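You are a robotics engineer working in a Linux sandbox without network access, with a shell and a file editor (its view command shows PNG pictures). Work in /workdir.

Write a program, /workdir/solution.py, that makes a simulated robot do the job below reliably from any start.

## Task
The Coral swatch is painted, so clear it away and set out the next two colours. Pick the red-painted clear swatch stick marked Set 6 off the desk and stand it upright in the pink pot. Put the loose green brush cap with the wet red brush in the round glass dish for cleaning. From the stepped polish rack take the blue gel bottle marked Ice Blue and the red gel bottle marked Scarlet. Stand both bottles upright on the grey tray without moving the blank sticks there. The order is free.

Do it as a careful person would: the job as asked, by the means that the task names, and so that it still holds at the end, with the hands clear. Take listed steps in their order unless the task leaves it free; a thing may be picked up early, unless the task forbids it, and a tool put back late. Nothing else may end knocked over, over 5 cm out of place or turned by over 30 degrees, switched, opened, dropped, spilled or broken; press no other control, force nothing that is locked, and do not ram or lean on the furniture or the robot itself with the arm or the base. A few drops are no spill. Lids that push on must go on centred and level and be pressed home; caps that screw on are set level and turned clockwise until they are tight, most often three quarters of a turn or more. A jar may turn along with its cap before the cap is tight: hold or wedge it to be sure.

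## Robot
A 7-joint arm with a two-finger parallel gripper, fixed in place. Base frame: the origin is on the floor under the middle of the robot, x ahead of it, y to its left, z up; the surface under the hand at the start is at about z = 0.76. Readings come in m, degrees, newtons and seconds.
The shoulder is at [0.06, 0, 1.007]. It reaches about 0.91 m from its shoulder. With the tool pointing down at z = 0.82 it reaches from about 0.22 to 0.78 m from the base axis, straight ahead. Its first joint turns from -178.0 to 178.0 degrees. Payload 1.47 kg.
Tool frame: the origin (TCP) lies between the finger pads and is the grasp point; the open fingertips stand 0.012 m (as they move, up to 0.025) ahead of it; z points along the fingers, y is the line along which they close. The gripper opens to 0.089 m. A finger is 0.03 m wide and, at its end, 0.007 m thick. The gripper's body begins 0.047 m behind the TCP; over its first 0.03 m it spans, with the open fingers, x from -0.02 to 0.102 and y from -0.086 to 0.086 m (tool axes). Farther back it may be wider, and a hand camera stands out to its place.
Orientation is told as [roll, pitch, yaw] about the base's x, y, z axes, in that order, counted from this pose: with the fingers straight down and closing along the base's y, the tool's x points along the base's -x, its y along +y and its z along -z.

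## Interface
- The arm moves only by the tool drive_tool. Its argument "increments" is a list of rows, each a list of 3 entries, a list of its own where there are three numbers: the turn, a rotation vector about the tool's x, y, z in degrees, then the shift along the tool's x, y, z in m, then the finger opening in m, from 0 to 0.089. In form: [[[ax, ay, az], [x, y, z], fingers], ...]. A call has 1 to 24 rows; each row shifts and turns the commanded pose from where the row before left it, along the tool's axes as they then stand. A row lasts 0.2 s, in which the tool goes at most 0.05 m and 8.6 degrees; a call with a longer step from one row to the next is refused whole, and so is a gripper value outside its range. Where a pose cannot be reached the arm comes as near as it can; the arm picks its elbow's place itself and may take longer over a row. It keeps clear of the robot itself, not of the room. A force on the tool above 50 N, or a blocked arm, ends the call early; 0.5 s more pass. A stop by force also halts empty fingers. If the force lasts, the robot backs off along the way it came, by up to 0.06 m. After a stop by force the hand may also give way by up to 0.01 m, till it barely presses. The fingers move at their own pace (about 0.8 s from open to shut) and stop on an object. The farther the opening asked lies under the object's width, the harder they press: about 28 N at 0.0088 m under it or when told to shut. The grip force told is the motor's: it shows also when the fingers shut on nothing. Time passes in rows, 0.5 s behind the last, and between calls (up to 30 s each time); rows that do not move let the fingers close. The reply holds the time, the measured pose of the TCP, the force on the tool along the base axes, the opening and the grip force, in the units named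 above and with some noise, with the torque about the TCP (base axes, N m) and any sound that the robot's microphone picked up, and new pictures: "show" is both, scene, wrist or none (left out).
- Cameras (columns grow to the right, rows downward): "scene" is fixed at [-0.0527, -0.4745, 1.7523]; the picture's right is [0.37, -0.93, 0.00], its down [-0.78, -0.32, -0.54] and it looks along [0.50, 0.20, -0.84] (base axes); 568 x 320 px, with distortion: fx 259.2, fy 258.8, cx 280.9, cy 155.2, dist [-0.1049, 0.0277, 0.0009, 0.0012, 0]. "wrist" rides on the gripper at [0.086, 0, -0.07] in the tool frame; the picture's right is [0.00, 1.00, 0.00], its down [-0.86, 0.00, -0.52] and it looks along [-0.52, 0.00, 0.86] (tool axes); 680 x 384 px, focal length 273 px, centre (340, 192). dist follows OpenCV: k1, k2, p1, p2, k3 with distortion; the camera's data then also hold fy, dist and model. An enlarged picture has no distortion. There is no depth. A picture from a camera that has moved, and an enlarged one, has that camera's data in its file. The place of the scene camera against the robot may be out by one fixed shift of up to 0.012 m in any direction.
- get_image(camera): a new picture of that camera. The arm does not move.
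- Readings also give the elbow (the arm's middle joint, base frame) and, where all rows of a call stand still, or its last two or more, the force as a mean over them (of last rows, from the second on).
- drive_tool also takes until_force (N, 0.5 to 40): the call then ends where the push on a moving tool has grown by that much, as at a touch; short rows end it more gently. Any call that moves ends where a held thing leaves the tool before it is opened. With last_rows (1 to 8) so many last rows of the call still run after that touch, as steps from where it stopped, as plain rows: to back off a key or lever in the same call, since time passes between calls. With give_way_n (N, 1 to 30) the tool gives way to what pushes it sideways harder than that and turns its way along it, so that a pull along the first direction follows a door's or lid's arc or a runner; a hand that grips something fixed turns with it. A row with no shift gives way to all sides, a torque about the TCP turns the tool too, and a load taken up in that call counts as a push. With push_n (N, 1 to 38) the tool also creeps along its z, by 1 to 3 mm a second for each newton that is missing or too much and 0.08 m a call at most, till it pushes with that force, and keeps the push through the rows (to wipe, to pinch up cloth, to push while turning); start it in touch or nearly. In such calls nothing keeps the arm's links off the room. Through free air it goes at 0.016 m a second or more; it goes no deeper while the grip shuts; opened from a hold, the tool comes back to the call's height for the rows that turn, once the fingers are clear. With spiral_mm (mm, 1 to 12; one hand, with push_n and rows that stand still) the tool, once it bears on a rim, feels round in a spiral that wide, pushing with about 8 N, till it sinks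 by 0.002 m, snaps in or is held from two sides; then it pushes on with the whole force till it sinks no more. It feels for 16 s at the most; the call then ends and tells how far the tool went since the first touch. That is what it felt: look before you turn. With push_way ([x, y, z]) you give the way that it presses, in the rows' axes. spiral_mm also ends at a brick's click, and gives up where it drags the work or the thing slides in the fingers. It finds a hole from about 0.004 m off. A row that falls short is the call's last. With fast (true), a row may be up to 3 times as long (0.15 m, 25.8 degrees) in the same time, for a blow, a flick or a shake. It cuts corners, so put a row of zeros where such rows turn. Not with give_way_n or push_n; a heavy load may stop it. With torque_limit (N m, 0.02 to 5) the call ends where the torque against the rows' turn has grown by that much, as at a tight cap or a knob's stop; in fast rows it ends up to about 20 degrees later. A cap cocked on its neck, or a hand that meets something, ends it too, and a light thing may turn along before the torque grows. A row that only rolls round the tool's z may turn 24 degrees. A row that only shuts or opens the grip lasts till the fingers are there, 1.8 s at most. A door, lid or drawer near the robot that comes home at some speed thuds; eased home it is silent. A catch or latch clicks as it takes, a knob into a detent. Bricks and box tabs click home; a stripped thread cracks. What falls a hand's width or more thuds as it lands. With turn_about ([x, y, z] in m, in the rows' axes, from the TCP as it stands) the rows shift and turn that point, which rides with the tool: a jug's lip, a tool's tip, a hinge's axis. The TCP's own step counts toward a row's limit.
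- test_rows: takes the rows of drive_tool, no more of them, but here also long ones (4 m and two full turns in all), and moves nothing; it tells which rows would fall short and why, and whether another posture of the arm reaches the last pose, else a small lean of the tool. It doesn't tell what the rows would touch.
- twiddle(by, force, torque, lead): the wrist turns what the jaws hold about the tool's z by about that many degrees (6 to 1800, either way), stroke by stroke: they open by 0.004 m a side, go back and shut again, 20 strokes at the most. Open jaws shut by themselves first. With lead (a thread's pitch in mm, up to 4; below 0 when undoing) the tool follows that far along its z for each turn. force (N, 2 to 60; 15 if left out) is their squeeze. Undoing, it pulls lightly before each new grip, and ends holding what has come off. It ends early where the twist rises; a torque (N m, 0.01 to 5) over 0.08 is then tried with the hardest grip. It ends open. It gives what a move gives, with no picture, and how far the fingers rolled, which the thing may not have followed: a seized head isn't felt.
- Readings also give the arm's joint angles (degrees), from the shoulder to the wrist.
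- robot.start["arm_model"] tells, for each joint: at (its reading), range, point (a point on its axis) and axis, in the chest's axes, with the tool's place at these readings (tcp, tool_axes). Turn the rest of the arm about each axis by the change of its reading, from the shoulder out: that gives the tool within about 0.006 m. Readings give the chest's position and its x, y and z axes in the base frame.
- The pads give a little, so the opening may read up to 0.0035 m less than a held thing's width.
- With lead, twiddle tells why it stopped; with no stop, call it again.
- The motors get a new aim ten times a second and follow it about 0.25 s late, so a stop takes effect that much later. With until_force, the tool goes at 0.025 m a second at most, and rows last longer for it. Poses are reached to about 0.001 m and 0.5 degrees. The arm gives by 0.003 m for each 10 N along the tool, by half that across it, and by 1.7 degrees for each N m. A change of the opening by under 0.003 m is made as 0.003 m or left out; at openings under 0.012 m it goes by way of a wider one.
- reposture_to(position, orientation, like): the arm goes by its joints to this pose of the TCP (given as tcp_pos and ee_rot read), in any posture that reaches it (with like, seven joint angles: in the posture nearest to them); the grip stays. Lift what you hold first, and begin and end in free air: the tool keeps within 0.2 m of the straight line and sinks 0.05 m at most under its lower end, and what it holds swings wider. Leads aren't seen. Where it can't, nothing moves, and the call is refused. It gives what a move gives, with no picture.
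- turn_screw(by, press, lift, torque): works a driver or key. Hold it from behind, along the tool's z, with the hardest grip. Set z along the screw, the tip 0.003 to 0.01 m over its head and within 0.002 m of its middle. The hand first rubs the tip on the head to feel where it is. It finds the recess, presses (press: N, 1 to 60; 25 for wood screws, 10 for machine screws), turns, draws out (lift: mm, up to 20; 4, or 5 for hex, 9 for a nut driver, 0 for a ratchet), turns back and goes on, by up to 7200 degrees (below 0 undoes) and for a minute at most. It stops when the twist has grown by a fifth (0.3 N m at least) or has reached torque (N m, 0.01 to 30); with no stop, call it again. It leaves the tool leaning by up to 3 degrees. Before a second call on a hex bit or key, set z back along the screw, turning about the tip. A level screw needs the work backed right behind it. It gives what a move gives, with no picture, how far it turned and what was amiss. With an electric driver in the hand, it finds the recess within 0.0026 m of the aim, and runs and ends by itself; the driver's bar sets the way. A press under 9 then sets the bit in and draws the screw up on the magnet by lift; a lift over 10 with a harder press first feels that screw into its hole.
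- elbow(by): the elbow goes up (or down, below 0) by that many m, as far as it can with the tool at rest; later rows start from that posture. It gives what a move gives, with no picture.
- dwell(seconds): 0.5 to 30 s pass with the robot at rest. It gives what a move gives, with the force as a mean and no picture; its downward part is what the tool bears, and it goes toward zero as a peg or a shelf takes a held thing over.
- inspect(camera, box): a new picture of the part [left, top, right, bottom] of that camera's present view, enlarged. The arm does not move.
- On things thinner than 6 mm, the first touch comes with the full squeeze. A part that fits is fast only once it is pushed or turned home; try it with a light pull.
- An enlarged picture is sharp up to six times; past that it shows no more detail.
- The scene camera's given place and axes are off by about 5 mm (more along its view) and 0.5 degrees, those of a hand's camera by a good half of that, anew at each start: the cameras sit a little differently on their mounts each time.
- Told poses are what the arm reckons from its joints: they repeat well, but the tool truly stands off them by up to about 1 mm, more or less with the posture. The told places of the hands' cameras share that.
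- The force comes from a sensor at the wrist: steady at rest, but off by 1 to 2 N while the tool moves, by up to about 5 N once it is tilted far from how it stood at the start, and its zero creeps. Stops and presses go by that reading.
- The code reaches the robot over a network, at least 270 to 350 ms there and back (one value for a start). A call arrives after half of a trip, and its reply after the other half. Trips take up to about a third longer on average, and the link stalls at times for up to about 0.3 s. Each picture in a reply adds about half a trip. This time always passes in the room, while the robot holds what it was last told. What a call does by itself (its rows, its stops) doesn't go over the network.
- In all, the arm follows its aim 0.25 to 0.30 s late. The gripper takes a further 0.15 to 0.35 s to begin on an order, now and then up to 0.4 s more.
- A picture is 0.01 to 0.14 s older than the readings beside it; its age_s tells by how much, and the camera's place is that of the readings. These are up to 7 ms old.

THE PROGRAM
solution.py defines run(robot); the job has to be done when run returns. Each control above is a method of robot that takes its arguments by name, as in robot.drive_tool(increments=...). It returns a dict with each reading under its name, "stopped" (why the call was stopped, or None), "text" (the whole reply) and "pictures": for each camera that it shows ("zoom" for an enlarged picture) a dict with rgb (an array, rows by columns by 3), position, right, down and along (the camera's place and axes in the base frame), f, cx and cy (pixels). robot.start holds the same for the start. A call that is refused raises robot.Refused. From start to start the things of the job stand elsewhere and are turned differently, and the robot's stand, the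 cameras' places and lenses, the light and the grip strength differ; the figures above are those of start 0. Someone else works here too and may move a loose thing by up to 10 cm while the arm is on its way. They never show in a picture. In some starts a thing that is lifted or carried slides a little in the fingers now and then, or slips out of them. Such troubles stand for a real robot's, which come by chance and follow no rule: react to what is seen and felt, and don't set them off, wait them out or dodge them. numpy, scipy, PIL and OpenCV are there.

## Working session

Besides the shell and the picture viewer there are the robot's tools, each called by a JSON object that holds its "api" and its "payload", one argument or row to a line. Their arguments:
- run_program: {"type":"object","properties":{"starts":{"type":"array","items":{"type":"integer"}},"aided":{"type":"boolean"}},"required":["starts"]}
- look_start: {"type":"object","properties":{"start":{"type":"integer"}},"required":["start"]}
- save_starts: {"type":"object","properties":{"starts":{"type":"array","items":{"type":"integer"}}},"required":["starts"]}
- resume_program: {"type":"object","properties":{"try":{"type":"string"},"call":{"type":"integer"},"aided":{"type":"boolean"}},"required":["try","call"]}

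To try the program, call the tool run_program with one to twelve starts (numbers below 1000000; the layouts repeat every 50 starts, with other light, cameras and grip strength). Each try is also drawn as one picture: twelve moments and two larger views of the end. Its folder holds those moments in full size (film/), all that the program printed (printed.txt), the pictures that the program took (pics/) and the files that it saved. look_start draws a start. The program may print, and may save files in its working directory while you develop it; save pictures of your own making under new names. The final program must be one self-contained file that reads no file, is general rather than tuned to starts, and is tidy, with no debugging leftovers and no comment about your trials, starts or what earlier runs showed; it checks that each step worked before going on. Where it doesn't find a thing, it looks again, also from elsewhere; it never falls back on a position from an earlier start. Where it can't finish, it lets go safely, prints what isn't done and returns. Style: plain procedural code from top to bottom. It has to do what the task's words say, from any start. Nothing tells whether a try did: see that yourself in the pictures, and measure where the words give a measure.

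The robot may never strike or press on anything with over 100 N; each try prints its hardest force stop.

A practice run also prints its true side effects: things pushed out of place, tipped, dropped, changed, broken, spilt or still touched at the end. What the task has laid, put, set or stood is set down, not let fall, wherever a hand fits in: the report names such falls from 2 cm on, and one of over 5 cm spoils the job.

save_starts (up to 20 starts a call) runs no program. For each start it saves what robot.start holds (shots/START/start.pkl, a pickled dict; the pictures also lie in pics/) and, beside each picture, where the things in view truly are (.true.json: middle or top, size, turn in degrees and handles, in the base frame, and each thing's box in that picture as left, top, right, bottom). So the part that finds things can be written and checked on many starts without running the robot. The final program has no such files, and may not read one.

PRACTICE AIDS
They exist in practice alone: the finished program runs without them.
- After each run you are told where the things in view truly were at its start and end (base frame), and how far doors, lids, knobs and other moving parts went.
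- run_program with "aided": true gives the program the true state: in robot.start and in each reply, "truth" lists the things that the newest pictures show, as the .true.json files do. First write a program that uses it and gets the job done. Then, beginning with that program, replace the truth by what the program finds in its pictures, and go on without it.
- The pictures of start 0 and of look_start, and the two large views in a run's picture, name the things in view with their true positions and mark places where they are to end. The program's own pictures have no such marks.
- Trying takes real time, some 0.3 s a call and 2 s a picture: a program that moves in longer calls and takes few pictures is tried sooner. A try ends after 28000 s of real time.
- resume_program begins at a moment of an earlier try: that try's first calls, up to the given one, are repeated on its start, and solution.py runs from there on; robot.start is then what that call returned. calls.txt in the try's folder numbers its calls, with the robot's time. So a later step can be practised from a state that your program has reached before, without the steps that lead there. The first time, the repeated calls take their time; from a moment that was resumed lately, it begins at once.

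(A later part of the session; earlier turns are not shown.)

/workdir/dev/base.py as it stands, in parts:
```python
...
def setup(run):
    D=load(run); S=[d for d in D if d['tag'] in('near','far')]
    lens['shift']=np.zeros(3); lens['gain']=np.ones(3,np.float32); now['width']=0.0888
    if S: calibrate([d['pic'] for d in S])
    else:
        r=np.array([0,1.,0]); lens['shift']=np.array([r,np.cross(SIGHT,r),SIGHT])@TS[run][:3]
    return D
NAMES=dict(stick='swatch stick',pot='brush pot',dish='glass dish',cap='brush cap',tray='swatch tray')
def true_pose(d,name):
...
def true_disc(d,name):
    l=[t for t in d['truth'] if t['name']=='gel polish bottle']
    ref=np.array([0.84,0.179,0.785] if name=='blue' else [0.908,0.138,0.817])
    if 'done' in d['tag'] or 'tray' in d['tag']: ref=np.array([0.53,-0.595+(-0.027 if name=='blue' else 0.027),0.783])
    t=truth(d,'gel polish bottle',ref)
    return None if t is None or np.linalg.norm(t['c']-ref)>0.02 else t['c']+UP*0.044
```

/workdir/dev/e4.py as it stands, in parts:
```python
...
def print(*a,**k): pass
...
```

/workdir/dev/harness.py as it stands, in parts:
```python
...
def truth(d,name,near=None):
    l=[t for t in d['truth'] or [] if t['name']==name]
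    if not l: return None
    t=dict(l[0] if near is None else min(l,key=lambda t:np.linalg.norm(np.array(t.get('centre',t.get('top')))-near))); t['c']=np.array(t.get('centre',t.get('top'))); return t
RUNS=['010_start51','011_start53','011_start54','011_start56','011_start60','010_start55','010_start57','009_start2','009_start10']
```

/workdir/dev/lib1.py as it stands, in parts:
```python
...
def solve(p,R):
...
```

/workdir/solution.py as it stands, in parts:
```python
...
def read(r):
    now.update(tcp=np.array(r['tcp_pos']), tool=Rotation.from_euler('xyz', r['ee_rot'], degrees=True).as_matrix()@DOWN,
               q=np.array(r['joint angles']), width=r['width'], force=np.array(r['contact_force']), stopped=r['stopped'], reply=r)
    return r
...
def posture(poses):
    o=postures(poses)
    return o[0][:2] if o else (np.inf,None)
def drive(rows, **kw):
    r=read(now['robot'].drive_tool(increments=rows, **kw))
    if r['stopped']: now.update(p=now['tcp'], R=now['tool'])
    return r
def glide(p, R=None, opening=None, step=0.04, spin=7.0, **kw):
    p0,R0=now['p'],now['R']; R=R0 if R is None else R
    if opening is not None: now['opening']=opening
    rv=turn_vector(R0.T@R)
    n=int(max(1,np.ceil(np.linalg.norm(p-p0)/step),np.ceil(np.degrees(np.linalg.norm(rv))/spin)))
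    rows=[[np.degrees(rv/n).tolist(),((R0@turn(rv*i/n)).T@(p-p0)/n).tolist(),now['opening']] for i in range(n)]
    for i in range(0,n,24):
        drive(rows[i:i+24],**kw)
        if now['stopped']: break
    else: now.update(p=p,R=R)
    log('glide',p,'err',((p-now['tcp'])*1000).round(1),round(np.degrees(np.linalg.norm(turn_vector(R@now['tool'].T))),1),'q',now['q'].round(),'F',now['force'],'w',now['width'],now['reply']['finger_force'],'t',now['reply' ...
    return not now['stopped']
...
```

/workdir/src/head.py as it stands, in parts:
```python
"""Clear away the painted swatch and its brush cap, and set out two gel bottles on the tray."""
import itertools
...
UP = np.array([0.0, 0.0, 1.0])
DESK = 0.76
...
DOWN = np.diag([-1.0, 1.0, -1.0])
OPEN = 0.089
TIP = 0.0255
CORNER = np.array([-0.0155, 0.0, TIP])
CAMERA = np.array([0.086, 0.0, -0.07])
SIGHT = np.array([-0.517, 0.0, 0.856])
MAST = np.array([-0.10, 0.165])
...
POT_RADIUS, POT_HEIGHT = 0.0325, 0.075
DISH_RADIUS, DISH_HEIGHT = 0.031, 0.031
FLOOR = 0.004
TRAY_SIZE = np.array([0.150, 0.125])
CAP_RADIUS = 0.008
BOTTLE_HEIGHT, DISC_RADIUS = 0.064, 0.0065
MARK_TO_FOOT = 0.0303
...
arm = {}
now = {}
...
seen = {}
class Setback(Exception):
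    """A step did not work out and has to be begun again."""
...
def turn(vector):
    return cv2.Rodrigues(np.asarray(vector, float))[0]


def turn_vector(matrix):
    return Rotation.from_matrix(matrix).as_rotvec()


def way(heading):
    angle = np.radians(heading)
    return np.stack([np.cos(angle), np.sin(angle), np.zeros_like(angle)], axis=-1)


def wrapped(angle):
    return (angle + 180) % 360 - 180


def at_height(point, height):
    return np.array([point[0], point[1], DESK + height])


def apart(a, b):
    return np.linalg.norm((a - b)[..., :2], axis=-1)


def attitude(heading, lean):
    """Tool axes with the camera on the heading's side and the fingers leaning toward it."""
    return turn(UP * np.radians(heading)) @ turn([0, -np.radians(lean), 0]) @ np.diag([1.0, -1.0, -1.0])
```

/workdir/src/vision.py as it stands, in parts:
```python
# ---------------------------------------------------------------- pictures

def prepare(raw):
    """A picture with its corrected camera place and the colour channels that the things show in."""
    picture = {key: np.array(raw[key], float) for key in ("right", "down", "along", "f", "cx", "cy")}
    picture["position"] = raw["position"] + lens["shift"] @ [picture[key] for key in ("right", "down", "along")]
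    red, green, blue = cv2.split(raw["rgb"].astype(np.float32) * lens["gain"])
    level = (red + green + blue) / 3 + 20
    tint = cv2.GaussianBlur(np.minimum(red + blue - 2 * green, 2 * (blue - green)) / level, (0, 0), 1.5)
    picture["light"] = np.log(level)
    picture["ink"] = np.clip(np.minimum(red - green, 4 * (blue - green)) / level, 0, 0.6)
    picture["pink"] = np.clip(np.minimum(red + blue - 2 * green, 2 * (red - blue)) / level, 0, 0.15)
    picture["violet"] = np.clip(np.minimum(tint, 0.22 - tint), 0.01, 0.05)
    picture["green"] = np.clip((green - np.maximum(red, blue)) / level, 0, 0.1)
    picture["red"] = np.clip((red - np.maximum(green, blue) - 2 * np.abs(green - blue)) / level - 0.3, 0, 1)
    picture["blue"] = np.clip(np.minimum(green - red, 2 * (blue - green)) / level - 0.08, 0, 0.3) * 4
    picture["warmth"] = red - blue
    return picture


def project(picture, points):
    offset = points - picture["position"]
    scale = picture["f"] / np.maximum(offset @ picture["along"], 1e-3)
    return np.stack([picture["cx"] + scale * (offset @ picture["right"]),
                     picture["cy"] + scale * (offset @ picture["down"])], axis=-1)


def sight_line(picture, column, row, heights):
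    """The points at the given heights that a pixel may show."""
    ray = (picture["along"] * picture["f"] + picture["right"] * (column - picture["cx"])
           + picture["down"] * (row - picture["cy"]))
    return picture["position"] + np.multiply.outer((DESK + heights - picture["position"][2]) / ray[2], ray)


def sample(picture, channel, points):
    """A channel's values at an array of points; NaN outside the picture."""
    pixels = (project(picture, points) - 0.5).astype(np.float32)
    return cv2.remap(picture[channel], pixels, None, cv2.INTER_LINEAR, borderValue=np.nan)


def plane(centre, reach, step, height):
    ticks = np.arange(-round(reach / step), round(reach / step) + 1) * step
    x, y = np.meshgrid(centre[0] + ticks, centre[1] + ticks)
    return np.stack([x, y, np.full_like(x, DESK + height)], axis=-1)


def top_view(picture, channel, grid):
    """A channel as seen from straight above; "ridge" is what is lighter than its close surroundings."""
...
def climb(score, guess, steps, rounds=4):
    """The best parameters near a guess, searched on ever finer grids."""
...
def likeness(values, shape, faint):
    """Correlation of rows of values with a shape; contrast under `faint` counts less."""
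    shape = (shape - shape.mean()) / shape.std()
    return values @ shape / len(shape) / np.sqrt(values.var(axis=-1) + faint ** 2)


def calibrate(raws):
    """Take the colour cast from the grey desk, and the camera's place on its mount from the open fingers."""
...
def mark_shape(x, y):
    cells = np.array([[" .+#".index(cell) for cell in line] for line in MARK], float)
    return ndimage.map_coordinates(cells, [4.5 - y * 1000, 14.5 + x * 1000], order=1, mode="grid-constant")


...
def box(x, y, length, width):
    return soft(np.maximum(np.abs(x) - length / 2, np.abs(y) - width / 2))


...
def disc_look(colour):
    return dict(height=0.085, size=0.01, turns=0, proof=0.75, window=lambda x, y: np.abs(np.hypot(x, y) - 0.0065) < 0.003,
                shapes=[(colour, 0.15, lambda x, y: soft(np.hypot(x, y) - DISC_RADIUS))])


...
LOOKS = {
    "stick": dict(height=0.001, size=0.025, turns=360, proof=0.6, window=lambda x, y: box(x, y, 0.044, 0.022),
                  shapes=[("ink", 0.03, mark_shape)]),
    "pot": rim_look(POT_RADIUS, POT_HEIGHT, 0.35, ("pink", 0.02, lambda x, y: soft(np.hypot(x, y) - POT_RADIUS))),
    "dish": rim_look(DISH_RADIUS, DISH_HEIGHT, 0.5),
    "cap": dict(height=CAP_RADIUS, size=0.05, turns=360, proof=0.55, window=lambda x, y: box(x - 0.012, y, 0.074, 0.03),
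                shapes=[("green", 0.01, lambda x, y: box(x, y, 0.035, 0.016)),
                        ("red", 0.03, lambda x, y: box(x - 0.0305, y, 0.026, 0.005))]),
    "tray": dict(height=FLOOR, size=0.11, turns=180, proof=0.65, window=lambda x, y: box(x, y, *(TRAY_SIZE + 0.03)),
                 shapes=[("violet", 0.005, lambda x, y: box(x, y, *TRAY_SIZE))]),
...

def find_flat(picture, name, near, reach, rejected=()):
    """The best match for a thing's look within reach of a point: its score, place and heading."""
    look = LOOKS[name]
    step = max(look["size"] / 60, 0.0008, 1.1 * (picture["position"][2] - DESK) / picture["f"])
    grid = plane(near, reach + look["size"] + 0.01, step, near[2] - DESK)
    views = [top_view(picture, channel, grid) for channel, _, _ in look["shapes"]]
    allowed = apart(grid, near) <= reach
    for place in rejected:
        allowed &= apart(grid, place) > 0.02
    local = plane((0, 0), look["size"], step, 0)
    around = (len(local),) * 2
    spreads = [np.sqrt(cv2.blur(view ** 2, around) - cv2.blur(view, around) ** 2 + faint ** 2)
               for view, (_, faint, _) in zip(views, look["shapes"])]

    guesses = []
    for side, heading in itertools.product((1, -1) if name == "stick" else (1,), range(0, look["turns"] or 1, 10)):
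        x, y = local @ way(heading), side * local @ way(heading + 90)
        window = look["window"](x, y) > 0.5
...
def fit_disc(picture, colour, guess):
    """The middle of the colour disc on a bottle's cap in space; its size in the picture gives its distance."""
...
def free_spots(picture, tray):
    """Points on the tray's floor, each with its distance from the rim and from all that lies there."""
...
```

```bash
cd /workdir; cat > src/arm.py <<'E'
# ---------------------------------------------------------------- the arm's reach

def outward(point):
    x, y, _ = point - arm["points"][0]
    return float(np.degrees(np.arctan2(y, x)))


def distance_out(point):
    return float(apart(point, arm["points"][0]))


def around_base(bearing, distance, height):
    return at_height(arm["points"][0] + way(bearing) * distance, height)


def forward(joints):
    """The tool's pose, and a point and the axis of each joint."""
    rotation, shift, points, axes = np.eye(3), np.zeros(3), [], []
    for point, axis, angle in zip(arm["points"], arm["axes"], np.radians(joints - arm["at"])):
        points.append(rotation @ point + shift)
        axes.append(rotation @ axis)
        rotation = rotation @ turn(axis * angle)
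        shift = points[-1] - rotation @ point
    return rotation @ arm["tcp"] + shift, rotation @ arm["tool"], np.array(points), np.array(axes)


def inverse(position, rotation, joints):
    """The joints that reach a pose, searched from the given ones; None if there are none."""
    joints = np.array(joints, float)
    for _ in range(40):
        tcp, tool, points, axes = forward(joints)
        miss = np.r_[position - tcp, 0.3 * turn_vector(rotation @ tool.T)]
        if np.linalg.norm(miss) < 5e-4:
            return joints
        jacobian = np.vstack([np.cross(axes, tcp - points).T, 0.3 * axes.T])
        step = jacobian.T @ np.linalg.solve(jacobian @ jacobian.T + 1e-4 * np.eye(6), miss)
        joints += np.degrees(step * min(1, 0.4 / np.abs(step).max()))
        joints = np.clip(joints, arm["limits"][:, 0] + 2, arm["limits"][:, 1] - 2)
    return None


def distance_to_link(points, start, end):
    share = np.clip((points - start) @ (end - start) / np.sum((end - start) ** 2), 0, 1)
    return np.linalg.norm(points - start - share[:, None] * (end - start), axis=1).min()


def strain(joints):
    """How awkward a posture is; infinite near a joint's limit, the robot itself or the desk."""
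    tcp, tool, points, _ = forward(joints)
    hand = np.vstack([points[5], tcp + [[0, 0, -0.26], [0, 0, -0.18], [0, 0, -0.1], [0.06, 0, -0.07], [0, 0, 0]] @ tool.T])
    gap = min(distance_to_link(hand, points[0] - UP * 0.27, points[0]), distance_to_link(hand, points[0], points[2]))
    margin = np.minimum(joints - arm["limits"][:, 0], arm["limits"][:, 1] - joints).min()
    if gap < 0.15 or margin < 6 or points[3][2] < DESK + 0.2 or apart(points[2], MAST) < 0.11:
        return np.inf
    straight_wrist = max(0, 25 - abs(joints[5])) * abs(np.sin(np.radians(joints[4])))
    return (0.3 * abs(joints[2]) + 0.1 * abs(joints[4]) + straight_wrist + 3 * max(0, 25 - margin)
            + 1000 * max(0, 0.22 - gap) + 600 * max(0, DESK + 0.2 - points[5][2]))


def easiest_posture(position, rotation):
    """The least strain with which a pose is reached from above, and the joints at the travel height over it."""
    best = (np.inf, None)
    for swivel, (fifth, last) in itertools.product((0, -20, 20, -45, 45, -70, 70),
                                                   ((0, 0), (0, 140), (0, -140), (60, -120), (-60, 120))):
        low = inverse(position, rotation, [outward(position) + swivel, 15, -swivel, 120, fifth, 50, last])
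        high = None if low is None else inverse(lifted(position), rotation, low)
        if high is not None and high[5] > 5 and abs(high[4]) < 110:
            best = min(best, (max(strain(low), strain(high)), high), key=lambda option: option[0])
        if best[0] < 5:
            break
    return best


def lifted(position):
    return at_height(position, max(position[2] - DESK, TRAVEL))


def hand_points(position, rotation, opening):
    """Points on the outside of the fingers, the gripper's body and the wrist."""
    points = []
    for z in np.linspace(TIP, -0.065, 8):
        half = opening / 2 + np.interp(z, (-0.06, -0.045, -0.022, -0.012), (0.05, 0.026, 0.014, 0.009))
        points += [(x, y, z) for x in (-0.016, 0, 0.016) for y in np.linspace(-half, half, 7)]
    points += itertools.product((0.04, 0.07, 0.102), np.linspace(-0.05, 0.05, 5), (-0.047, -0.077))
    points += [way(angle) * 0.047 + UP * z for angle in range(0, 360, 30) for z in np.arange(-0.27, -0.07, 0.02)]
    return position + np.array(points) @ rotation.T


def clearance(points, clutter):
    """How far some points stay from the pot, the dish and the clutter, given as rows of x, y and top."""
    gaps = [0.05]
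    for name, radius, height in (("pot", POT_RADIUS, POT_HEIGHT + 0.03), ("dish", DISH_RADIUS, DISH_HEIGHT + 0.012)):
        if name in seen:
            gaps.append(np.maximum(apart(points, seen[name]["place"]) - radius, points[:, 2] - DESK - height).min())
    close = clutter[apart(clutter, points.mean(axis=0)) < 0.25]
    if len(close):
        gaps.append(np.maximum(apart(points[:, None], close), points[:, None, 2] - close[:, 2]).min())
    return min(gaps)


# ---------------------------------------------------------------- moving

def note(reply):
    """Keep a reply's readings."""
    now.update(tcp=np.array(reply["tcp_pos"]), joints=np.array(reply["joint angles"]), width=reply["width"],
               tool=Rotation.from_euler("xyz", reply["ee_rot"], degrees=True).as_matrix() @ DOWN,
               squeeze=reply["finger_force"], stopped=reply["stopped"])


def stay_here():
    """Count further moves from where the tool really is."""
    now.update(position=now["tcp"], rotation=now["tool"])


def begin(robot):
    model, chest = robot.start["arm_model"], np.array(robot.start["chest position"])
    arm.update(at=np.array(model["at"]), limits=np.array(model["range"]), points=model["point"] + chest,
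               axes=model["axis"] / np.linalg.norm(model["axis"], axis=1)[:, None],
               tcp=model["tcp"] + chest, tool=np.array(model["tool_axes"]).T)
    now.update(robot=robot, opening=OPEN, origin=None)
    note(robot.start)
    stay_here()


def follow(poses, step=0.04, spin=7.0, touch=None):
    """Move through poses in rows of at most step and spin. With touch, a force, tell whether something was met."""
    rows, ends = [], []
    position, rotation = now["position"], now["rotation"]
    for goal, goal_rotation in poses:
        vector = turn_vector(rotation.T @ goal_rotation)
        count = int(np.ceil(max(0.5, np.linalg.norm(goal - position) / step, np.degrees(np.linalg.norm(vector)) / spin)))
        shift = (goal - position) / count
        for _ in range(count):
            rows.append([np.degrees(vector / count).tolist(), (rotation.T @ shift).tolist(), now["opening"]])
            position, rotation = position + shift, rotation @ turn(vector / count)
            ends.append((position, rotation))
    options = {"until_force": touch} if touch else {}
    for first in range(0, len(rows), 24):
        note(now["robot"].drive_tool(increments=rows[first:first + 24], **options))
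        now["position"], now["rotation"] = ends[min(first + 24, len(rows)) - 1]
        short = (np.linalg.norm(now["tcp"] - now["position"]) > 0.006
                 or np.linalg.norm(turn_vector(now["tool"].T @ now["rotation"])) > 0.05)
        if now["stopped"] or short:
            stay_here()
            if touch and now["stopped"] and "left the tool" not in now["stopped"]:
                return True
            raise Setback(now["stopped"] or "the arm fell short")
    return False


def glide(position, rotation=None, **options):
    return follow([(position, now["rotation"] if rotation is None else rotation)], **options)


def grip(opening):
    now["opening"] = opening
    for rows in (1, 2):
        note(now["robot"].drive_tool(increments=[[[0, 0, 0], [0, 0, 0], opening]] * rows))


def rise():
    if now["position"][2] < DESK + TRAVEL - 0.005:
        glide(lifted(now["position"]))


def reposture(position, rotation, joints):
    angles = Rotation.from_matrix(rotation @ DOWN).as_euler("xyz", degrees=True)
    try:
        note(now["robot"].reposture_to(position=position.tolist(), orientation=angles.tolist(), like=joints.tolist()))
    except now["robot"].Refused:
        return False
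    if now["stopped"]:
        stay_here()
        raise Setback(now["stopped"])
    note(now["robot"].drive_tool(increments=[[[0, 0, 0], [0, 0, 0], now["opening"]]]))
    stay_here()
    return True


def swing_over(position, rotation, opening):
    """Take the empty hand to the travel height over a pose, if need be by way of a plain posture."""
    joints = easiest_posture(position, rotation)[1]
    if joints is None:
        raise Setback("a place is out of reach")
    rise()
    if not reposture(lifted(position), rotation, joints):
        bearing = (outward(position) + outward(now["position"])) / 2
        plain = around_base(bearing, 0.42, 0.3), attitude(bearing, 0)
        if not (reposture(*plain, easiest_posture(*plain)[1]) and reposture(lifted(position), rotation, joints)):
            raise Setback("the arm found no way")
    if opening != now["opening"]:
        grip(opening)


def heading_and_lean(rotation):
    heading = np.degrees(np.arctan2(rotation[0, 1], -rotation[1, 1]))
    return heading, np.degrees(np.arctan2(rotation[:, 2] @ way(heading), -rotation[2, 2]))


def carry(position, rotation, height, span, upright, **pace):
    """Take what is held round the base to a point above a pose, at a height and within a span of distances.

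    With upright, the fingers point down while the hand turns, which keeps the elbow in place."""
    (heading, lean), (last_heading, last_lean) = heading_and_lean(now["rotation"]), heading_and_lean(rotation)
    start = now["position"]
    first = np.array([outward(start), np.clip(distance_out(start), *span), heading - outward(start), lean])
    last = np.array([outward(position), np.clip(distance_out(position), *span), last_heading - outward(position), last_lean])
    if upright:
        first[3] = last[3] = 0
    follow([(at_height(start, max(height, start[2] - DESK)), now["rotation"]),
            (around_base(*first[:2], height), attitude(heading, first[3]))], **pace)
    first[2] = wrapped(first[2] + now["joints"][6]) - now["joints"][6]
    last[2] = wrapped(last[2])
    stops = [(around_base(bearing, distance, height), attitude(bearing + twist, lean))
             for bearing, distance, twist, lean in np.linspace(first, last, 5)[1:]]
    follow(stops + [(at_height(position, height), rotation)], **pace)


E
sed -i 's/^MAST = .*/MAST = np.array([-0.10, 0.165, 0.0])\nTRAVEL = 0.22/' src/head.py
python - <<'E'
s=open('/workdir/src/vision.py').read()
s=s.replace('def find_flat(picture, name, near, reach, rejected=()):','def find_flat(picture, name, near, reach):')
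s=s.replace('''    for place in rejected:
        allowed &= apart(grid, place) > 0.02
''','')
s=s.replace('''    picture["warmth"] = red - blue
''','''    picture["warmth"] = red - blue
    picture["peak"] = np.maximum(np.maximum(red, green), blue)
''')
s=s.replace('turns=360, proof=0.6, window','turns=360, proof=0.8, window').replace('POT_HEIGHT, 0.35,','POT_HEIGHT, 0.33,').replace('DISH_HEIGHT, 0.5)','DISH_HEIGHT, 0.42)').replace('turns=360, proof=0.55','turns=360, proof=0.6').replace('turns=180, proof=0.65','turns=180, proof=0.62').replace('turns=0, proof=0.75','turns=0, proof=0.5')
s+='''def find_stick_in_pot(picture, pot):
    """The best match for the marking of a stick that stands on the pot's floor and leans on its rim."""
    x, y = (axis.ravel() for axis in np.meshgrid(np.arange(-0.017, 0.0171, 0.0008), np.arange(-0.0044, 0.0045, 0.0008)))

    def frames(poses):
        heading, lean, aside = poses[:, :1], np.radians(poses[:, 1:2]), poses[:, 2:]
        ahead, across = way(heading[:, 0]), way(heading[:, 0] + 90)
        up = ahead * np.sin(lean) + UP * np.cos(lean)
        on_rim = pot + across * aside + ahead * np.sqrt(0.0285 ** 2 - (np.minimum(np.abs(aside), 0.02) + 0.005) ** 2)
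        return on_rim - up * (POT_HEIGHT - FLOOR) / np.cos(lean), up, across

    def score(poses, side):
        foot, up, across = (vector[:, None] for vector in frames(poses))
        points = foot + up * (MARK_TO_FOOT - x[:, None]) + across * side * y[:, None]
        return likeness(np.nan_to_num(sample(picture, "ink", points)), mark_shape(x, y), 0.03)

    poses = np.array(list(itertools.product(range(0, 360, 4), range(2, 40, 2), np.linspace(-0.016, 0.016, 9))), float)
    fit, pose = max((climb(lambda moved: score(moved, side), guess, [1.5, 0.7, 0.001])
                     for side in (1, -1) for guess in poses[np.argsort(-score(poses, side))[:4]]), key=lambda f: f[0])
    foot, up, _ = frames(pose[None])
    return dict(score=fit, heading=pose[0], lean=pose[1], foot=foot[0], up=up[0])


def find_clutter(pictures):
    """Rows of x, y and top for what stands or lies on the dark desk: all that looks light from every side."""
    grid = plane(around_base(0, 0.45, 0), 0.75, 0.004, 0)
    solid, tops = np.ones(grid.shape[:2], bool), np.zeros(grid.shape[:2])
    for height, top in ((0.004, 0.015), (0.024, 0.045), (0.055, 0.11)):
        views = []
        for picture in pictures:
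            column, row = project(picture, grid + UP * height).transpose(2, 0, 1)
            view = sample(picture, "peak", grid + UP * height) / np.median(picture["peak"])
            views.append(np.where((row > 235) & (np.abs(column - picture["cx"]) > 80), np.nan, view))
        solid &= (np.fmin.reduce(views) > 1.5) & (np.isfinite(views).sum(axis=0) >= 2)
        tops[solid] = top
    labels, _ = ndimage.label(tops > 0)
    beyond_desk = np.isin(labels, labels[grid[..., 0] < 0.15])
    return (grid + UP * tops[..., None])[(tops > 0) & ~beyond_desk]


'''
open('/workdir/src/vision.py','w').write(s)
E
cat > src/job.py <<'E'
# ---------------------------------------------------------------- looking

def take_picture():
    now["picture"] = prepare(now["robot"].get_image(camera="wrist")["pictures"]["wrist"])
    return now["picture"]


def enlarge(point, radius):
    """An enlarged picture of what lies within a radius of a point in the newest picture."""
    picture = now["picture"]
    size = np.array(picture["light"].shape[::-1])
    part = size * np.clip(2 * radius * picture["f"] / np.linalg.norm(point - picture["position"]) / size[1], 1 / 6, 0.9)
    corner = np.clip(project(picture, point) - part / 2, 0, size - part)
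    reply = now["robot"].inspect(camera="wrist", box=np.r_[corner, corner + part].astype(int).tolist())
    return prepare(reply["pictures"]["zoom"])


def survey(offset):
    """Picture the whole desk from above."""
    stands = [(bearing, 0.31, 15) for bearing in (-65, -30, 5, 40)] + [(20, 0.6, 45), (-15, 0.6, 45)]
    stands += [(bearing, 0.47, 31) for bearing in (-50, -15, 22)]
    raws = []
    for bearing, distance, lean in stands:
        swing_over(around_base(bearing + offset, distance, 0.3), attitude(bearing + offset, lean), OPEN)
        raws.append(now["robot"].get_image(camera="wrist")["pictures"]["wrist"])
    calibrate(raws)
    now["overview"] = [prepare(raw) for raw in raws]
    now["clutter"] = find_clutter(now["overview"])


def look_at(point, lean, twist=0, distance=0.27):
    """Aim the hand's camera at a point, as near to the given lean of the fingers as the arm allows."""
    for extra in (0, 12, -12, 24, -24):
        rotation = attitude(outward(point) + twist, lean + extra)
        position = point - rotation @ (CAMERA + SIGHT * distance)
        if easiest_posture(position, rotation)[0] < 90:
            break
    swing_over(position, rotation, OPEN)
    glide(position, rotation)


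def recognise(name, near, reach):
    """Find a thing near a point from where the hand is, and keep its place if an enlarged picture bears it out."""
    look = LOOKS[name]
    found = find_flat(take_picture(), name, near, reach)
    if found["score"] < 0.5 * look["proof"]:
        return None
    picture = enlarge(found["place"], look["size"] + 0.012)
    found = find_flat(picture, name, found["place"], 0.008)
    if name in BOTTLES:
        fit, found["place"] = fit_disc(picture, name, found["place"])
        if fit < 0.8 or not -0.015 < found["place"][2] - DESK - BOTTLE_HEIGHT < 0.08:
            return None
    if found["score"] < look["proof"]:
        return None
    seen[name] = found
    return found


def look_for(name, near):
    """Look down at a point for a thing; a second view from aside moves the glare."""
    lean = np.interp(distance_out(near), (0.18, 0.44, 0.6), (-5, 31, 55 if name in BOTTLES else 31))
    for twist, less in ((0, 0), (25, 15)):
        look_at(near, lean - less, twist)
        if recognise(name, near, 0.15):
            return True
    return False


def locate(name):
    """Find a thing where it was last seen, else at its likeliest places in the survey, else in a new survey."""
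    if name in seen and look_for(name, seen.pop(name)["place"]):
        return seen[name]
    for fresh in (False, True):
        if fresh:
            now["surveys"] += 1
            survey((8, -8, 0)[now["surveys"] % 3])
        guesses = [find_flat(picture, name, sight_line(picture, picture["cx"], 150, LOOKS[name]["height"]), 0.34)
                   for picture in now["overview"]]
        tried = []
        for guess in sorted(guesses, key=lambda found: -found["score"]):
            place = guess["place"]
            if len(tried) < 2 and place[0] > 0.15 and distance_out(place) < 0.95 and all(apart(place, t) > 0.1 for t in tried):
                tried.append(place)
                if look_for(name, place):
                    return seen[name]
    raise Setback("it is nowhere to be seen")


def confirm(name, play):
    """Look at a thing once more just before the hand gets there."""
    before = seen[name]
    found = recognise(name, before["place"], 0.12)
    if not found:
        raise Setback(f"the {name} is no longer in sight")
    if apart(found["place"], before["place"]) > play or abs(wrapped(found["heading"] - before["heading"])) > 12:
        raise Setback(f"the {name} has been moved")
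    return found


def clutter_but(place, radius):
    """The clutter without the thing that is to be picked, and without the pot and the dish, which are known better."""
    keep = apart(now["clutter"], place) > radius
    return now["clutter"][keep]


# ---------------------------------------------------------------- holding

def holding():
    return now["width"] > max(now["opening"] + 0.001, 0.0093) and now["squeeze"] > 2


def check_hold(name):
    if not holding():
        raise Setback(f"the {name} is not in the fingers")


def set_down(depth, force):
    """Lower the hand until it is stopped twice at the same height."""
    bottom = now["position"] - UP * depth
    while glide(bottom, step=0.002, touch=force):
        height = now["position"][2]
        if glide(now["position"] - UP * 0.004, step=0.001, touch=force) and now["position"][2] > height - 0.002:
            return True
        if now["position"][2] <= bottom[2]:
            break
    return False


def release(opening, back):
    grip(opening)
    now["origin"] = None
    glide(now["position"] + back, step=0.01)
    rise()


def recover(name):
    """After a setback, put back what is still held and get the hand clear."""
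    try:
        if now["origin"] is not None and holding():
            position, rotation = now["origin"]
            if apart(position, now["position"]) > 0.02:
                carry(position, rotation, TRAVEL, (0.33, 0.6), name not in BOTTLES, step=0.01, spin=2.5)
            glide(position + UP * 0.03, rotation, step=0.01, spin=2.5)
    except Setback:
        pass
    try:
        if holding():
            set_down(now["position"][2] - DESK, 1.5)
        elif now["origin"] is not None and name in seen:
            seen[name]["place"][:2] = now["position"][:2]
        release(max(now["opening"], now["width"] + 0.012), UP * 0.03)
    except Setback:
        pass


# ---------------------------------------------------------------- the swatch stick

def pinch_pose(stick, reach, lean, twist=0):
    """The pose that sets the fingertips' lower corners on the desk, a reach from the stick's foot."""
    rotation = attitude(stick["heading"] + twist, lean)
    corner = at_height(stick["place"] + way(stick["heading"]) * (MARK_TO_FOOT - reach), 0)
    return corner - rotation @ CORNER, rotation


def is_free(position, rotation, opening, clutter, gap=0.008):
    return (clearance(hand_points(position, rotation, opening), clutter) > gap
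            and easiest_posture(position, rotation)[0] < 110)


def pinch_lean(stick, gap=0.008):
    """A lean of the fingers that holds the stick well enough to carry it; None if there is no room for one."""
    clutter = clutter_but(stick["place"], 0.03)
    return next((lean for lean in (52, 45) if is_free(*pinch_pose(stick, 0.066, lean), 0.024, clutter, gap)), None)


def pinch(reach, lean, twist=0):
    """Take the thin stick by its edges, with the fingertips pressed lightly onto the desk."""
    position, rotation = pinch_pose(seen["stick"], reach, lean, twist)
    swing_over(position, rotation, 0.024)
    glide(position + UP * 0.03, rotation)
    position, rotation = pinch_pose(confirm("stick", 0.008), reach, lean, twist)
    if glide(position + UP * 0.006, rotation, step=0.004, touch=4) or not glide(position - UP * 0.008, step=0.002, touch=2):
        raise Setback("the fingers did not meet the desk where it should be")
    touched = now["position"]
    glide(touched - UP * 0.003)
    grip(0.008)
    if now["squeeze"] < 9 and now["width"] > 0.009:
        grip(0.005)
    now["origin"] = touched, rotation
    check_hold("stick")
    return touched


def slide_stick(stick):
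    """Draw the stick just over the desk to where it can be pinched, by the shortest way that is free."""
    middle = stick["place"] - way(stick["heading"]) * (0.05 - MARK_TO_FOOT)
    clutter = clutter_but(stick["place"], 0.03)
    moves = itertools.product((0, 0.04, 0.08, 0.12), (0, 0.05, -0.05, 0.1, -0.1), range(-180, 181, 20), (0.045, 0.03, 0.065))
    for x, y, angle, reach in sorted(moves, key=lambda m: np.hypot(m[0], m[1]) + abs(m[2]) / 900 + 3 * abs(m[3] - 0.045)):
        path = [dict(place=middle + np.array([x, y, 0]) * share + way(stick["heading"] + angle * share) * (0.05 - MARK_TO_FOOT),
                     heading=stick["heading"] + angle * share) for share in np.linspace(0, 1, 7)]
        swept = np.concatenate([s["place"] + np.outer(np.linspace(-0.07, 0.03, 11), way(s["heading"])) for s in path])
        if clearance(swept[11:], clutter) < min(0.012, clearance(swept[:11], clutter)) or not pinch_lean(path[-1], 0.02):
            continue
        for lean, twist in ((25, 0), (25, 180), (15, 0), (15, 180)):
            poses = [pinch_pose(s, reach, lean, twist) for s in path]
            if all(clearance(hand_points(*pose, 0.024), clutter) > 0.004 for pose in poses) and can_follow(poses):
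                offset = pinch(reach, lean, twist) - poses[0][0]
                follow([(position + offset + UP * 0.004, rotation) for position, rotation in poses], step=0.006, spin=3)
                glide(now["position"] - UP * 0.003)
                seen["stick"] = path[-1]
                release(0.024, UP * 0.02)
                return
    raise Setback("there is no room to take it")


def can_follow(poses):
    joints = easiest_posture(*poses[0])[1]
    for pose in poses:
        joints = None if joints is None else inverse(*pose, joints)
        if joints is None or strain(joints) > 110:
            return False
    return True


def stand_in_pot(foot, slant):
    """Stand the held stick on the pot's floor close to the wall, so that it comes to rest nearly upright.

    foot is its foot in the tool frame, slant its angle to the fingers."""
    for _ in range(3):
        pot = seen["pot"]["place"]
        away = way(outward(pot))
        rotation = attitude(outward(pot), 5 - slant)
        position = at_height(pot, FLOOR) - away * 0.0165 - rotation @ foot
        above = position + away * 0.005 + UP * (POT_HEIGHT + 0.025)
        carry(above, rotation, above[2] - DESK, (0.33, 0.6), now["carried"] == 0, **GENTLY)
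        now["carried"] += 1
        check_hold("stick")
        if apart(confirm("pot", 0.13)["place"], pot) < 0.008:
            break
    else:
        raise Setback("the pot does not stay in place")
    follow([(position + away * 0.005 + UP * 0.004, rotation), (position + UP * 0.004, rotation)], step=0.006)
    check_hold("stick")
    glide(position - UP * 0.005, step=0.001, touch=0.8)
    release(0.015, -rotation[:, 2] * 0.06)


def stick_in_pot():
    """How the stick stands in the pot; None if it is not seen there."""
    pot = seen["pot"]["place"]
    for twist, lean in ((0, 0), (90, 5), (-90, 5)):
        look_at(pot, lean, twist, 0.22)
        pot = (recognise("pot", pot, 0.12) or locate("pot"))["place"]
        found = find_stick_in_pot(enlarge(pot, 0.045), pot)
        if found["score"] > 0.55:
            return found
    return None


def put_stick_in_pot():
    locate("pot")
    stick = locate("stick")
    if not pinch_lean(stick):
        slide_stick(stick)
        stick = locate("stick")
    lean = pinch_lean(stick)
    if not lean:
        raise Setback("there is no room to take it")
    touched = pinch(0.066, lean)
    glide(touched + UP * 0.012, step=0.003)
    check_hold("stick")
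    now["carried"] = 0
    stand_in_pot(CORNER + now["rotation"].T @ way(seen["stick"]["heading"]) * 0.066, 90 - lean)


def stick_is_done():
    found = stick_in_pot()
    return bool(found) and found["lean"] < 28


# ---------------------------------------------------------------- the brush cap

def put_cap_in_dish():
    locate("dish")
    cap = locate("cap")

    def grasp(cap, lean):
        rotation = attitude(cap["heading"] + 180, lean)
        lowest = min((rotation @ (CORNER * [side, 1, 1]))[2] for side in (1, -1))
        return at_height(cap["place"] - rotation[:, 2] * 0.02, 0.003 - lowest), rotation

    clutter = clutter_but(cap["place"], 0.022)
    lean = next((lean for lean in (0, -15, 15) if is_free(*grasp(cap, lean), 0.03, clutter, 0.003)), 0)
    position, rotation = grasp(cap, lean)
    swing_over(position, rotation, 0.03)
    glide(position + UP * 0.045, rotation)
    confirm("cap", 0.008)
    if glide(position, step=0.004, touch=3):
        raise Setback("the fingers met something")
    grip(0.005)
    now["origin"] = position, rotation
    check_hold("cap")
    brush = rotation.T @ (cap["place"] + way(cap["heading"]) * 0.0435 - position)

    dish = seen["dish"]["place"]
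    rotation = attitude(outward(dish), 38 + lean)
    lookout = dish - rotation @ (CAMERA + SIGHT * 0.22) - way(outward(dish)) * 0.03
    carry(lookout, rotation, 0.14, (0.3, 0.62), False, step=0.03, spin=6)
    check_hold("cap")
    dish = confirm("dish", 0.13)["place"]
    position = at_height(dish, FLOOR + 0.005) - way(outward(dish)) * 0.017 - rotation @ brush
    follow([(position + UP * 0.07, rotation), (position + UP * 0.035, rotation)], step=0.02)
    check_hold("cap")
    glide(position - UP * 0.009, step=0.002, touch=1)
    seen["cap"]["place"] = at_height(dish, CAP_RADIUS)
    release(0.022, -rotation[:, 2] * 0.05)


def cap_is_done():
    dish = locate("dish")["place"]
    grid = plane(dish, 0.045, 0.001, 0.02)
    for channel, level, least, farthest in (("green", 0.05, 120, 0.03), ("red", 0.3, 15, 0.026)):
        points = grid[(top_view(now["picture"], channel, grid) > level) & (apart(grid, dish) < 0.042)]
        if len(points) < least or apart(np.median(points, axis=0), dish) > farthest:
            return False
    return True


# ---------------------------------------------------------------- the bottles

def choose_spot(first):
    """A free spot on the tray: a far one for the first bottle, so that it is not in the way of the second."""
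    tray = locate("tray")
    points, room = free_spots(enlarge(tray["place"], 0.11), tray)
    if room.max() < 0.014:
        raise Setback("there is no room on the tray")
    far = (points - tray["place"]) @ way(outward(tray["place"]))
    return points[np.argmax(room + (0.03 if first else -0.03) * far)]


def bottle_grasp(top, heading):
    rotation = attitude(heading, 55)
    return top - UP * 0.01 - rotation[:, 2] * 0.012, rotation


def put_bottle_on_tray(name):
    spot = choose_spot(name == BOTTLES[0])
    top = locate(name)["place"]
    heading = outward(top)
    position, rotation = bottle_grasp(top, heading)
    hover = position - rotation[:, 2] * 0.035 + UP * 0.025
    swing_over(hover - way(heading) * 0.04, rotation, 0.032)
    glide(hover, rotation)
    position, rotation = bottle_grasp(confirm(name, 0.015)["place"], heading)
    follow([(position - rotation[:, 2] * 0.03 + UP * 0.015, rotation), (position, rotation)], step=0.01)
    top = confirm(name, 0.006)["place"]
    grip(0.0)
    now["origin"] = position, rotation
    check_hold(name)
    glide(position + UP * 0.05, step=0.01)
    check_hold(name)

    position, rotation = bottle_grasp(spot + UP * BOTTLE_HEIGHT, outward(spot))
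    carry(position, rotation, max(0.145, now["position"][2] - DESK), (0.56, 0.56), False, step=0.035, spin=6)
    glide(position + UP * 0.035, step=0.02)
    check_hold(name)
    if not set_down(0.045, 1.5):
        raise Setback("the bottle did not meet the tray")
    seen[name]["place"] = spot + UP * BOTTLE_HEIGHT
    release(0.028, UP * 0.03 - rotation[:, 2] * 0.03)


def bottle_is_done(name):
    tray = locate("tray")
    found = recognise(name, tray["place"] + UP * BOTTLE_HEIGHT, 0.1)
    if not found:
        return False
    offset = found["place"] - tray["place"]
    return bool(abs(offset[2] - BOTTLE_HEIGHT) < 0.015
                and box(offset @ way(tray["heading"]), offset @ way(tray["heading"] + 90), *(TRAY_SIZE - 0.02)))


# ---------------------------------------------------------------- the job

def attempt(name, action, is_done):
    """Work at one step until it is seen to be done."""
    for _ in range(6):
        try:
            action()
            if is_done():
                return True
        except Setback as setback:
            print(f"Setback with the {name}: {setback}.")
            recover(name)
    return False


def run(robot):
    begin(robot)
    now["surveys"] = 0
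    survey(0)
    locate("dish")
    steps = [("stick", "the swatch stick is not standing in the pink pot", put_stick_in_pot, stick_is_done),
             ("cap", "the brush cap is not in the glass dish", put_cap_in_dish, cap_is_done),
             ("blue", "the Ice Blue bottle is not on the tray", lambda: put_bottle_on_tray("blue"), lambda: bottle_is_done("blue")),
             ("red", "the Scarlet bottle is not on the tray", lambda: put_bottle_on_tray("red"), lambda: bottle_is_done("red"))]
    undone = [lack for name, lack, action, is_done in steps if not attempt(name, action, is_done)]
    rise()
    print("Not done: " + "; ".join(undone) + "." if undone else "The job is done.")
E
cat >> src/head.py <<'E'
E
sed -i 's/^BOTTLE_HEIGHT, DISC_RADIUS = .*/BOTTLES = ("blue", "red")\nBOTTLE_HEIGHT, DISC_RADIUS = 0.064, 0.0065/; s/^TRAVEL = 0.22/TRAVEL = 0.22\nGENTLY = dict(step=0.008, spin=2.0)/' src/head.py
cat > dev/spy.py <<'E'


# ======== dev logging ========
import pickle, time as _time, traceback
np.set_printoptions(precision=4, suppress=True, linewidth=200)
LOGF=open('log.txt','w'); PICS=[]; STACK=[]; CALLS=[0]
def log(*a): print('%5.0f c%d'%(now.get('clock',0),CALLS[0]),' '*len(STACK),*a,file=LOGF,flush=True)
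def brief(v):
    if isinstance(v,dict): return 'pic' if 'light' in v else '{'+' '.join('%s=%s'%(k,brief(x)) for k,x in v.items())+'}'
    if isinstance(v,np.ndarray): return 'R%s'%np.round(heading_and_lean(v)) if v.shape==(3,3) else str(v.round(4)) if v.size<9 else 'arr'
    if isinstance(v,(list,tuple)): return '('+','.join(brief(x) for x in v[-3:])+')'
    if isinstance(v,(float,np.floating)): return '%.4g'%v
    return 'fn' if callable(v) else str(v)
class Spy:
    def __init__(s,r): s.r=r; s.start=r.start; s.Refused=r.Refused
    def __getattr__(s,n):
        def call(**kw):
            CALLS[0]+=1
            try: r=getattr(s.r,n)(**kw)
            except s.Refused as e: log('REFUSED',n,e); raise
            if 'clock' in r: now['clock']=r['clock']
            if 'tcp_pos' in r: log('.',n[:5],len(kw.get('increments',[])),np.array(r['tcp_pos']),'q',np.round(r['joint angles']),'F',r['contact_force'],'w',r['width'],r['finger_force'],(r['stopped'] or '')[:60],r.get('sound') or '')
            for k,pic in (r.get('pictures') or {}).items():
                name='p%03d_%s%s'%(len(PICS),'_'.join(STACK[-3:]).replace('recognise','rec'),'_z' if k=='zoom' else ''); PICS.append(name)
                cv2.imwrite(name+'.png',pic['rgb'][:,:,::-1]); now['truth']=r.get('truth')
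                pickle.dump(dict(pic={k:v for k,v in pic.items() if k!='rgb'},truth=r.get('truth'),tcp=now['tcp'],tool=now['tool'],width=now['width'],lens=dict(lens)),open(name+'.pkl','wb')); log('PIC',name)
            return r
        return call
TRUE=dict(stick='swatch stick',pot='brush pot',dish='glass dish',cap='brush cap',tray='swatch tray',blue='gel polish bottle',red='gel polish bottle')
def near_truth(name,p):
    l=[t for t in now.get('truth') or [] if t['name']==TRUE.get(name.split()[0])]
    if l:
        t=min(l,key=lambda t:np.linalg.norm(np.array(t['centre'])-p)); return 'TRUE %s yaw %s tilt %s'%(t['centre'],t.get('yaw'),t.get('tilt'))
    return ''
def traced(n,push):
    f=globals()[n]
    def g(*a,**k):
        if push: log('>',n,*[brief(x) for x in a]); STACK.append(a[0].replace(' ','') if n=='attempt' else n)
        t=_time.process_time()
        try: r=f(*a,**k)
        except Setback as e:
            if push: STACK.pop(); log('!',n,e)
            raise
        if push: STACK.pop()
        extra=near_truth(a[0],r['place']) if n=='recognise' and r else near_truth('stick',r['foot']) if n=='find_stick_in_pot' else ''
        if r is not None or n=='recognise': log('<',n,*([] if push else [brief(x) for x in a]),'=',brief(r),extra,'cpu %.1f'%(_time.process_time()-t))
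        return r
    globals()[n]=g
for n in 'attempt survey locate recognise confirm recover pinch slide_stick stand_in_pot stick_in_pot set_down release carry choose_spot cap_is_done bottle_is_done restand_stick stand_up_bottle slid_in_hand'.split():
    if n in globals(): traced(n,True)
for n in 'find_flat fit_disc find_stick_in_pot'.split(): traced(n,False)
_run=run
def run(robot):
    try: _run(Spy(robot))
    except Exception: traceback.print_exc(file=LOGF); LOGF.flush(); raise
    finally: log('END',lens); print('t',now.get('clock'),'pics',len(PICS),'cpu',round(_time.process_time()))
E
cat > dev/build.sh <<'E'
#!/bin/sh
cd /workdir
cat src/head.py src/arm.py src/vision.py src/job.py > solution.py
[ "$1" = final ] || cat dev/spy.py >> solution.py
python -m pyflakes solution.py 2>/dev/null; python -c "import ast;ast.parse(open('solution.py').read())"; wc -l solution.py
E
chmod +x dev/build.sh; dev/build.sh
cat > dev/ev5.py <<'E'
exec(open('/workdir/dev/base.py').read()); exec(open('/workdir/src/arm.py').read()); arm['points']=np.array([[0.06,0,1.007]])
tiles=[]
for run in RUNS[:7]:
    D=setup(run)
    for d in D:
        if d['tag'] in('endpotz','potdone'):
            pic=prepare(d['pic']); T=true_pose(d,'pot'); f=find_flat(pic,'pot',T['place'],0.01); t0=time.time(); s=find_stick_in_pot(pic,f['place']); t=truth(d,'swatch stick',T['place'])
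            print(run,d['tag'],'%.2f h %.0f lean %.0f'%(s['score'],s['heading'],s['lean']),t and (t['yaw'],90-t['tilt'],((s['foot']+s['up']*0.05-t['c'])*1000).round()),round(time.time()-t0,1))
        if d['tag']=='pot' and d['name']<'p010':
            pic=prepare(d['pic']); T=true_pose(d,'pot'); print('   empty',round(find_stick_in_pot(pic,T['place'])['score'],2))
    C=find_clutter([prepare(d['pic']) for d in D if d['tag'] in('near','far')]); im=np.zeros((300,400,3),np.uint8)
    for x,y,z in C:
        if 0<x<1.19 and abs(y)<0.79: im[int(299-x/0.004),int(200-y/0.004)]=(255,100,0) if z<.78 else (0,255,0) if z<.82 else (0,0,255)
    tiles.append(cv2.resize(im,None,fx=1.25,fy=1.25,interpolation=0))
cv2.imwrite('/workdir/dev/a.png',np.vstack([np.hstack(tiles[:4]),np.hstack(tiles[3:])]))
E
python dev/ev5.py
```

```text
1029 solution.py
   empty 0.42
010_start51 potdone 0.60 h 210 lean 20 (-158.0, 16, array([-1., -4., -2.])) 1.2
010_start51 endpotz 0.78 h 212 lean 19 (-158.0, 16, array([-0., -4., -2.])) 0.9
   empty 0.27
011_start53 potdone 0.35 h 149 lean 16 (166.0, 14, array([-1., -0., -1.])) 1.1
011_start53 endpotz 0.77 h 163 lean 16 (166.0, 14, array([-1., -2., -1.])) 0.9
   empty 0.41
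011_start54 endpotz 0.31 h 97 lean 5 (159.0, -89, array([-32., 111.,  53.])) 1.0
   empty 0.34
011_start56 potdone 0.42 h 255 lean 25 (152.0, 37, array([-10.,  -4.,   4.])) 1.0
011_start56 endpotz 0.39 h 84 lean 37 (152.0, 37, array([ 6.,  5., -1.])) 0.8
   empty 0.34
011_start60 potdone 0.39 h 196 lean 18 (-146.0, 37, array([-14., -10.,   7.])) 1.0
011_start60 endpotz 0.81 h 216 lean 37 (-146.0, 37, array([ 1., -2., -1.])) 0.9
   empty 0.33
   empty 0.38
```

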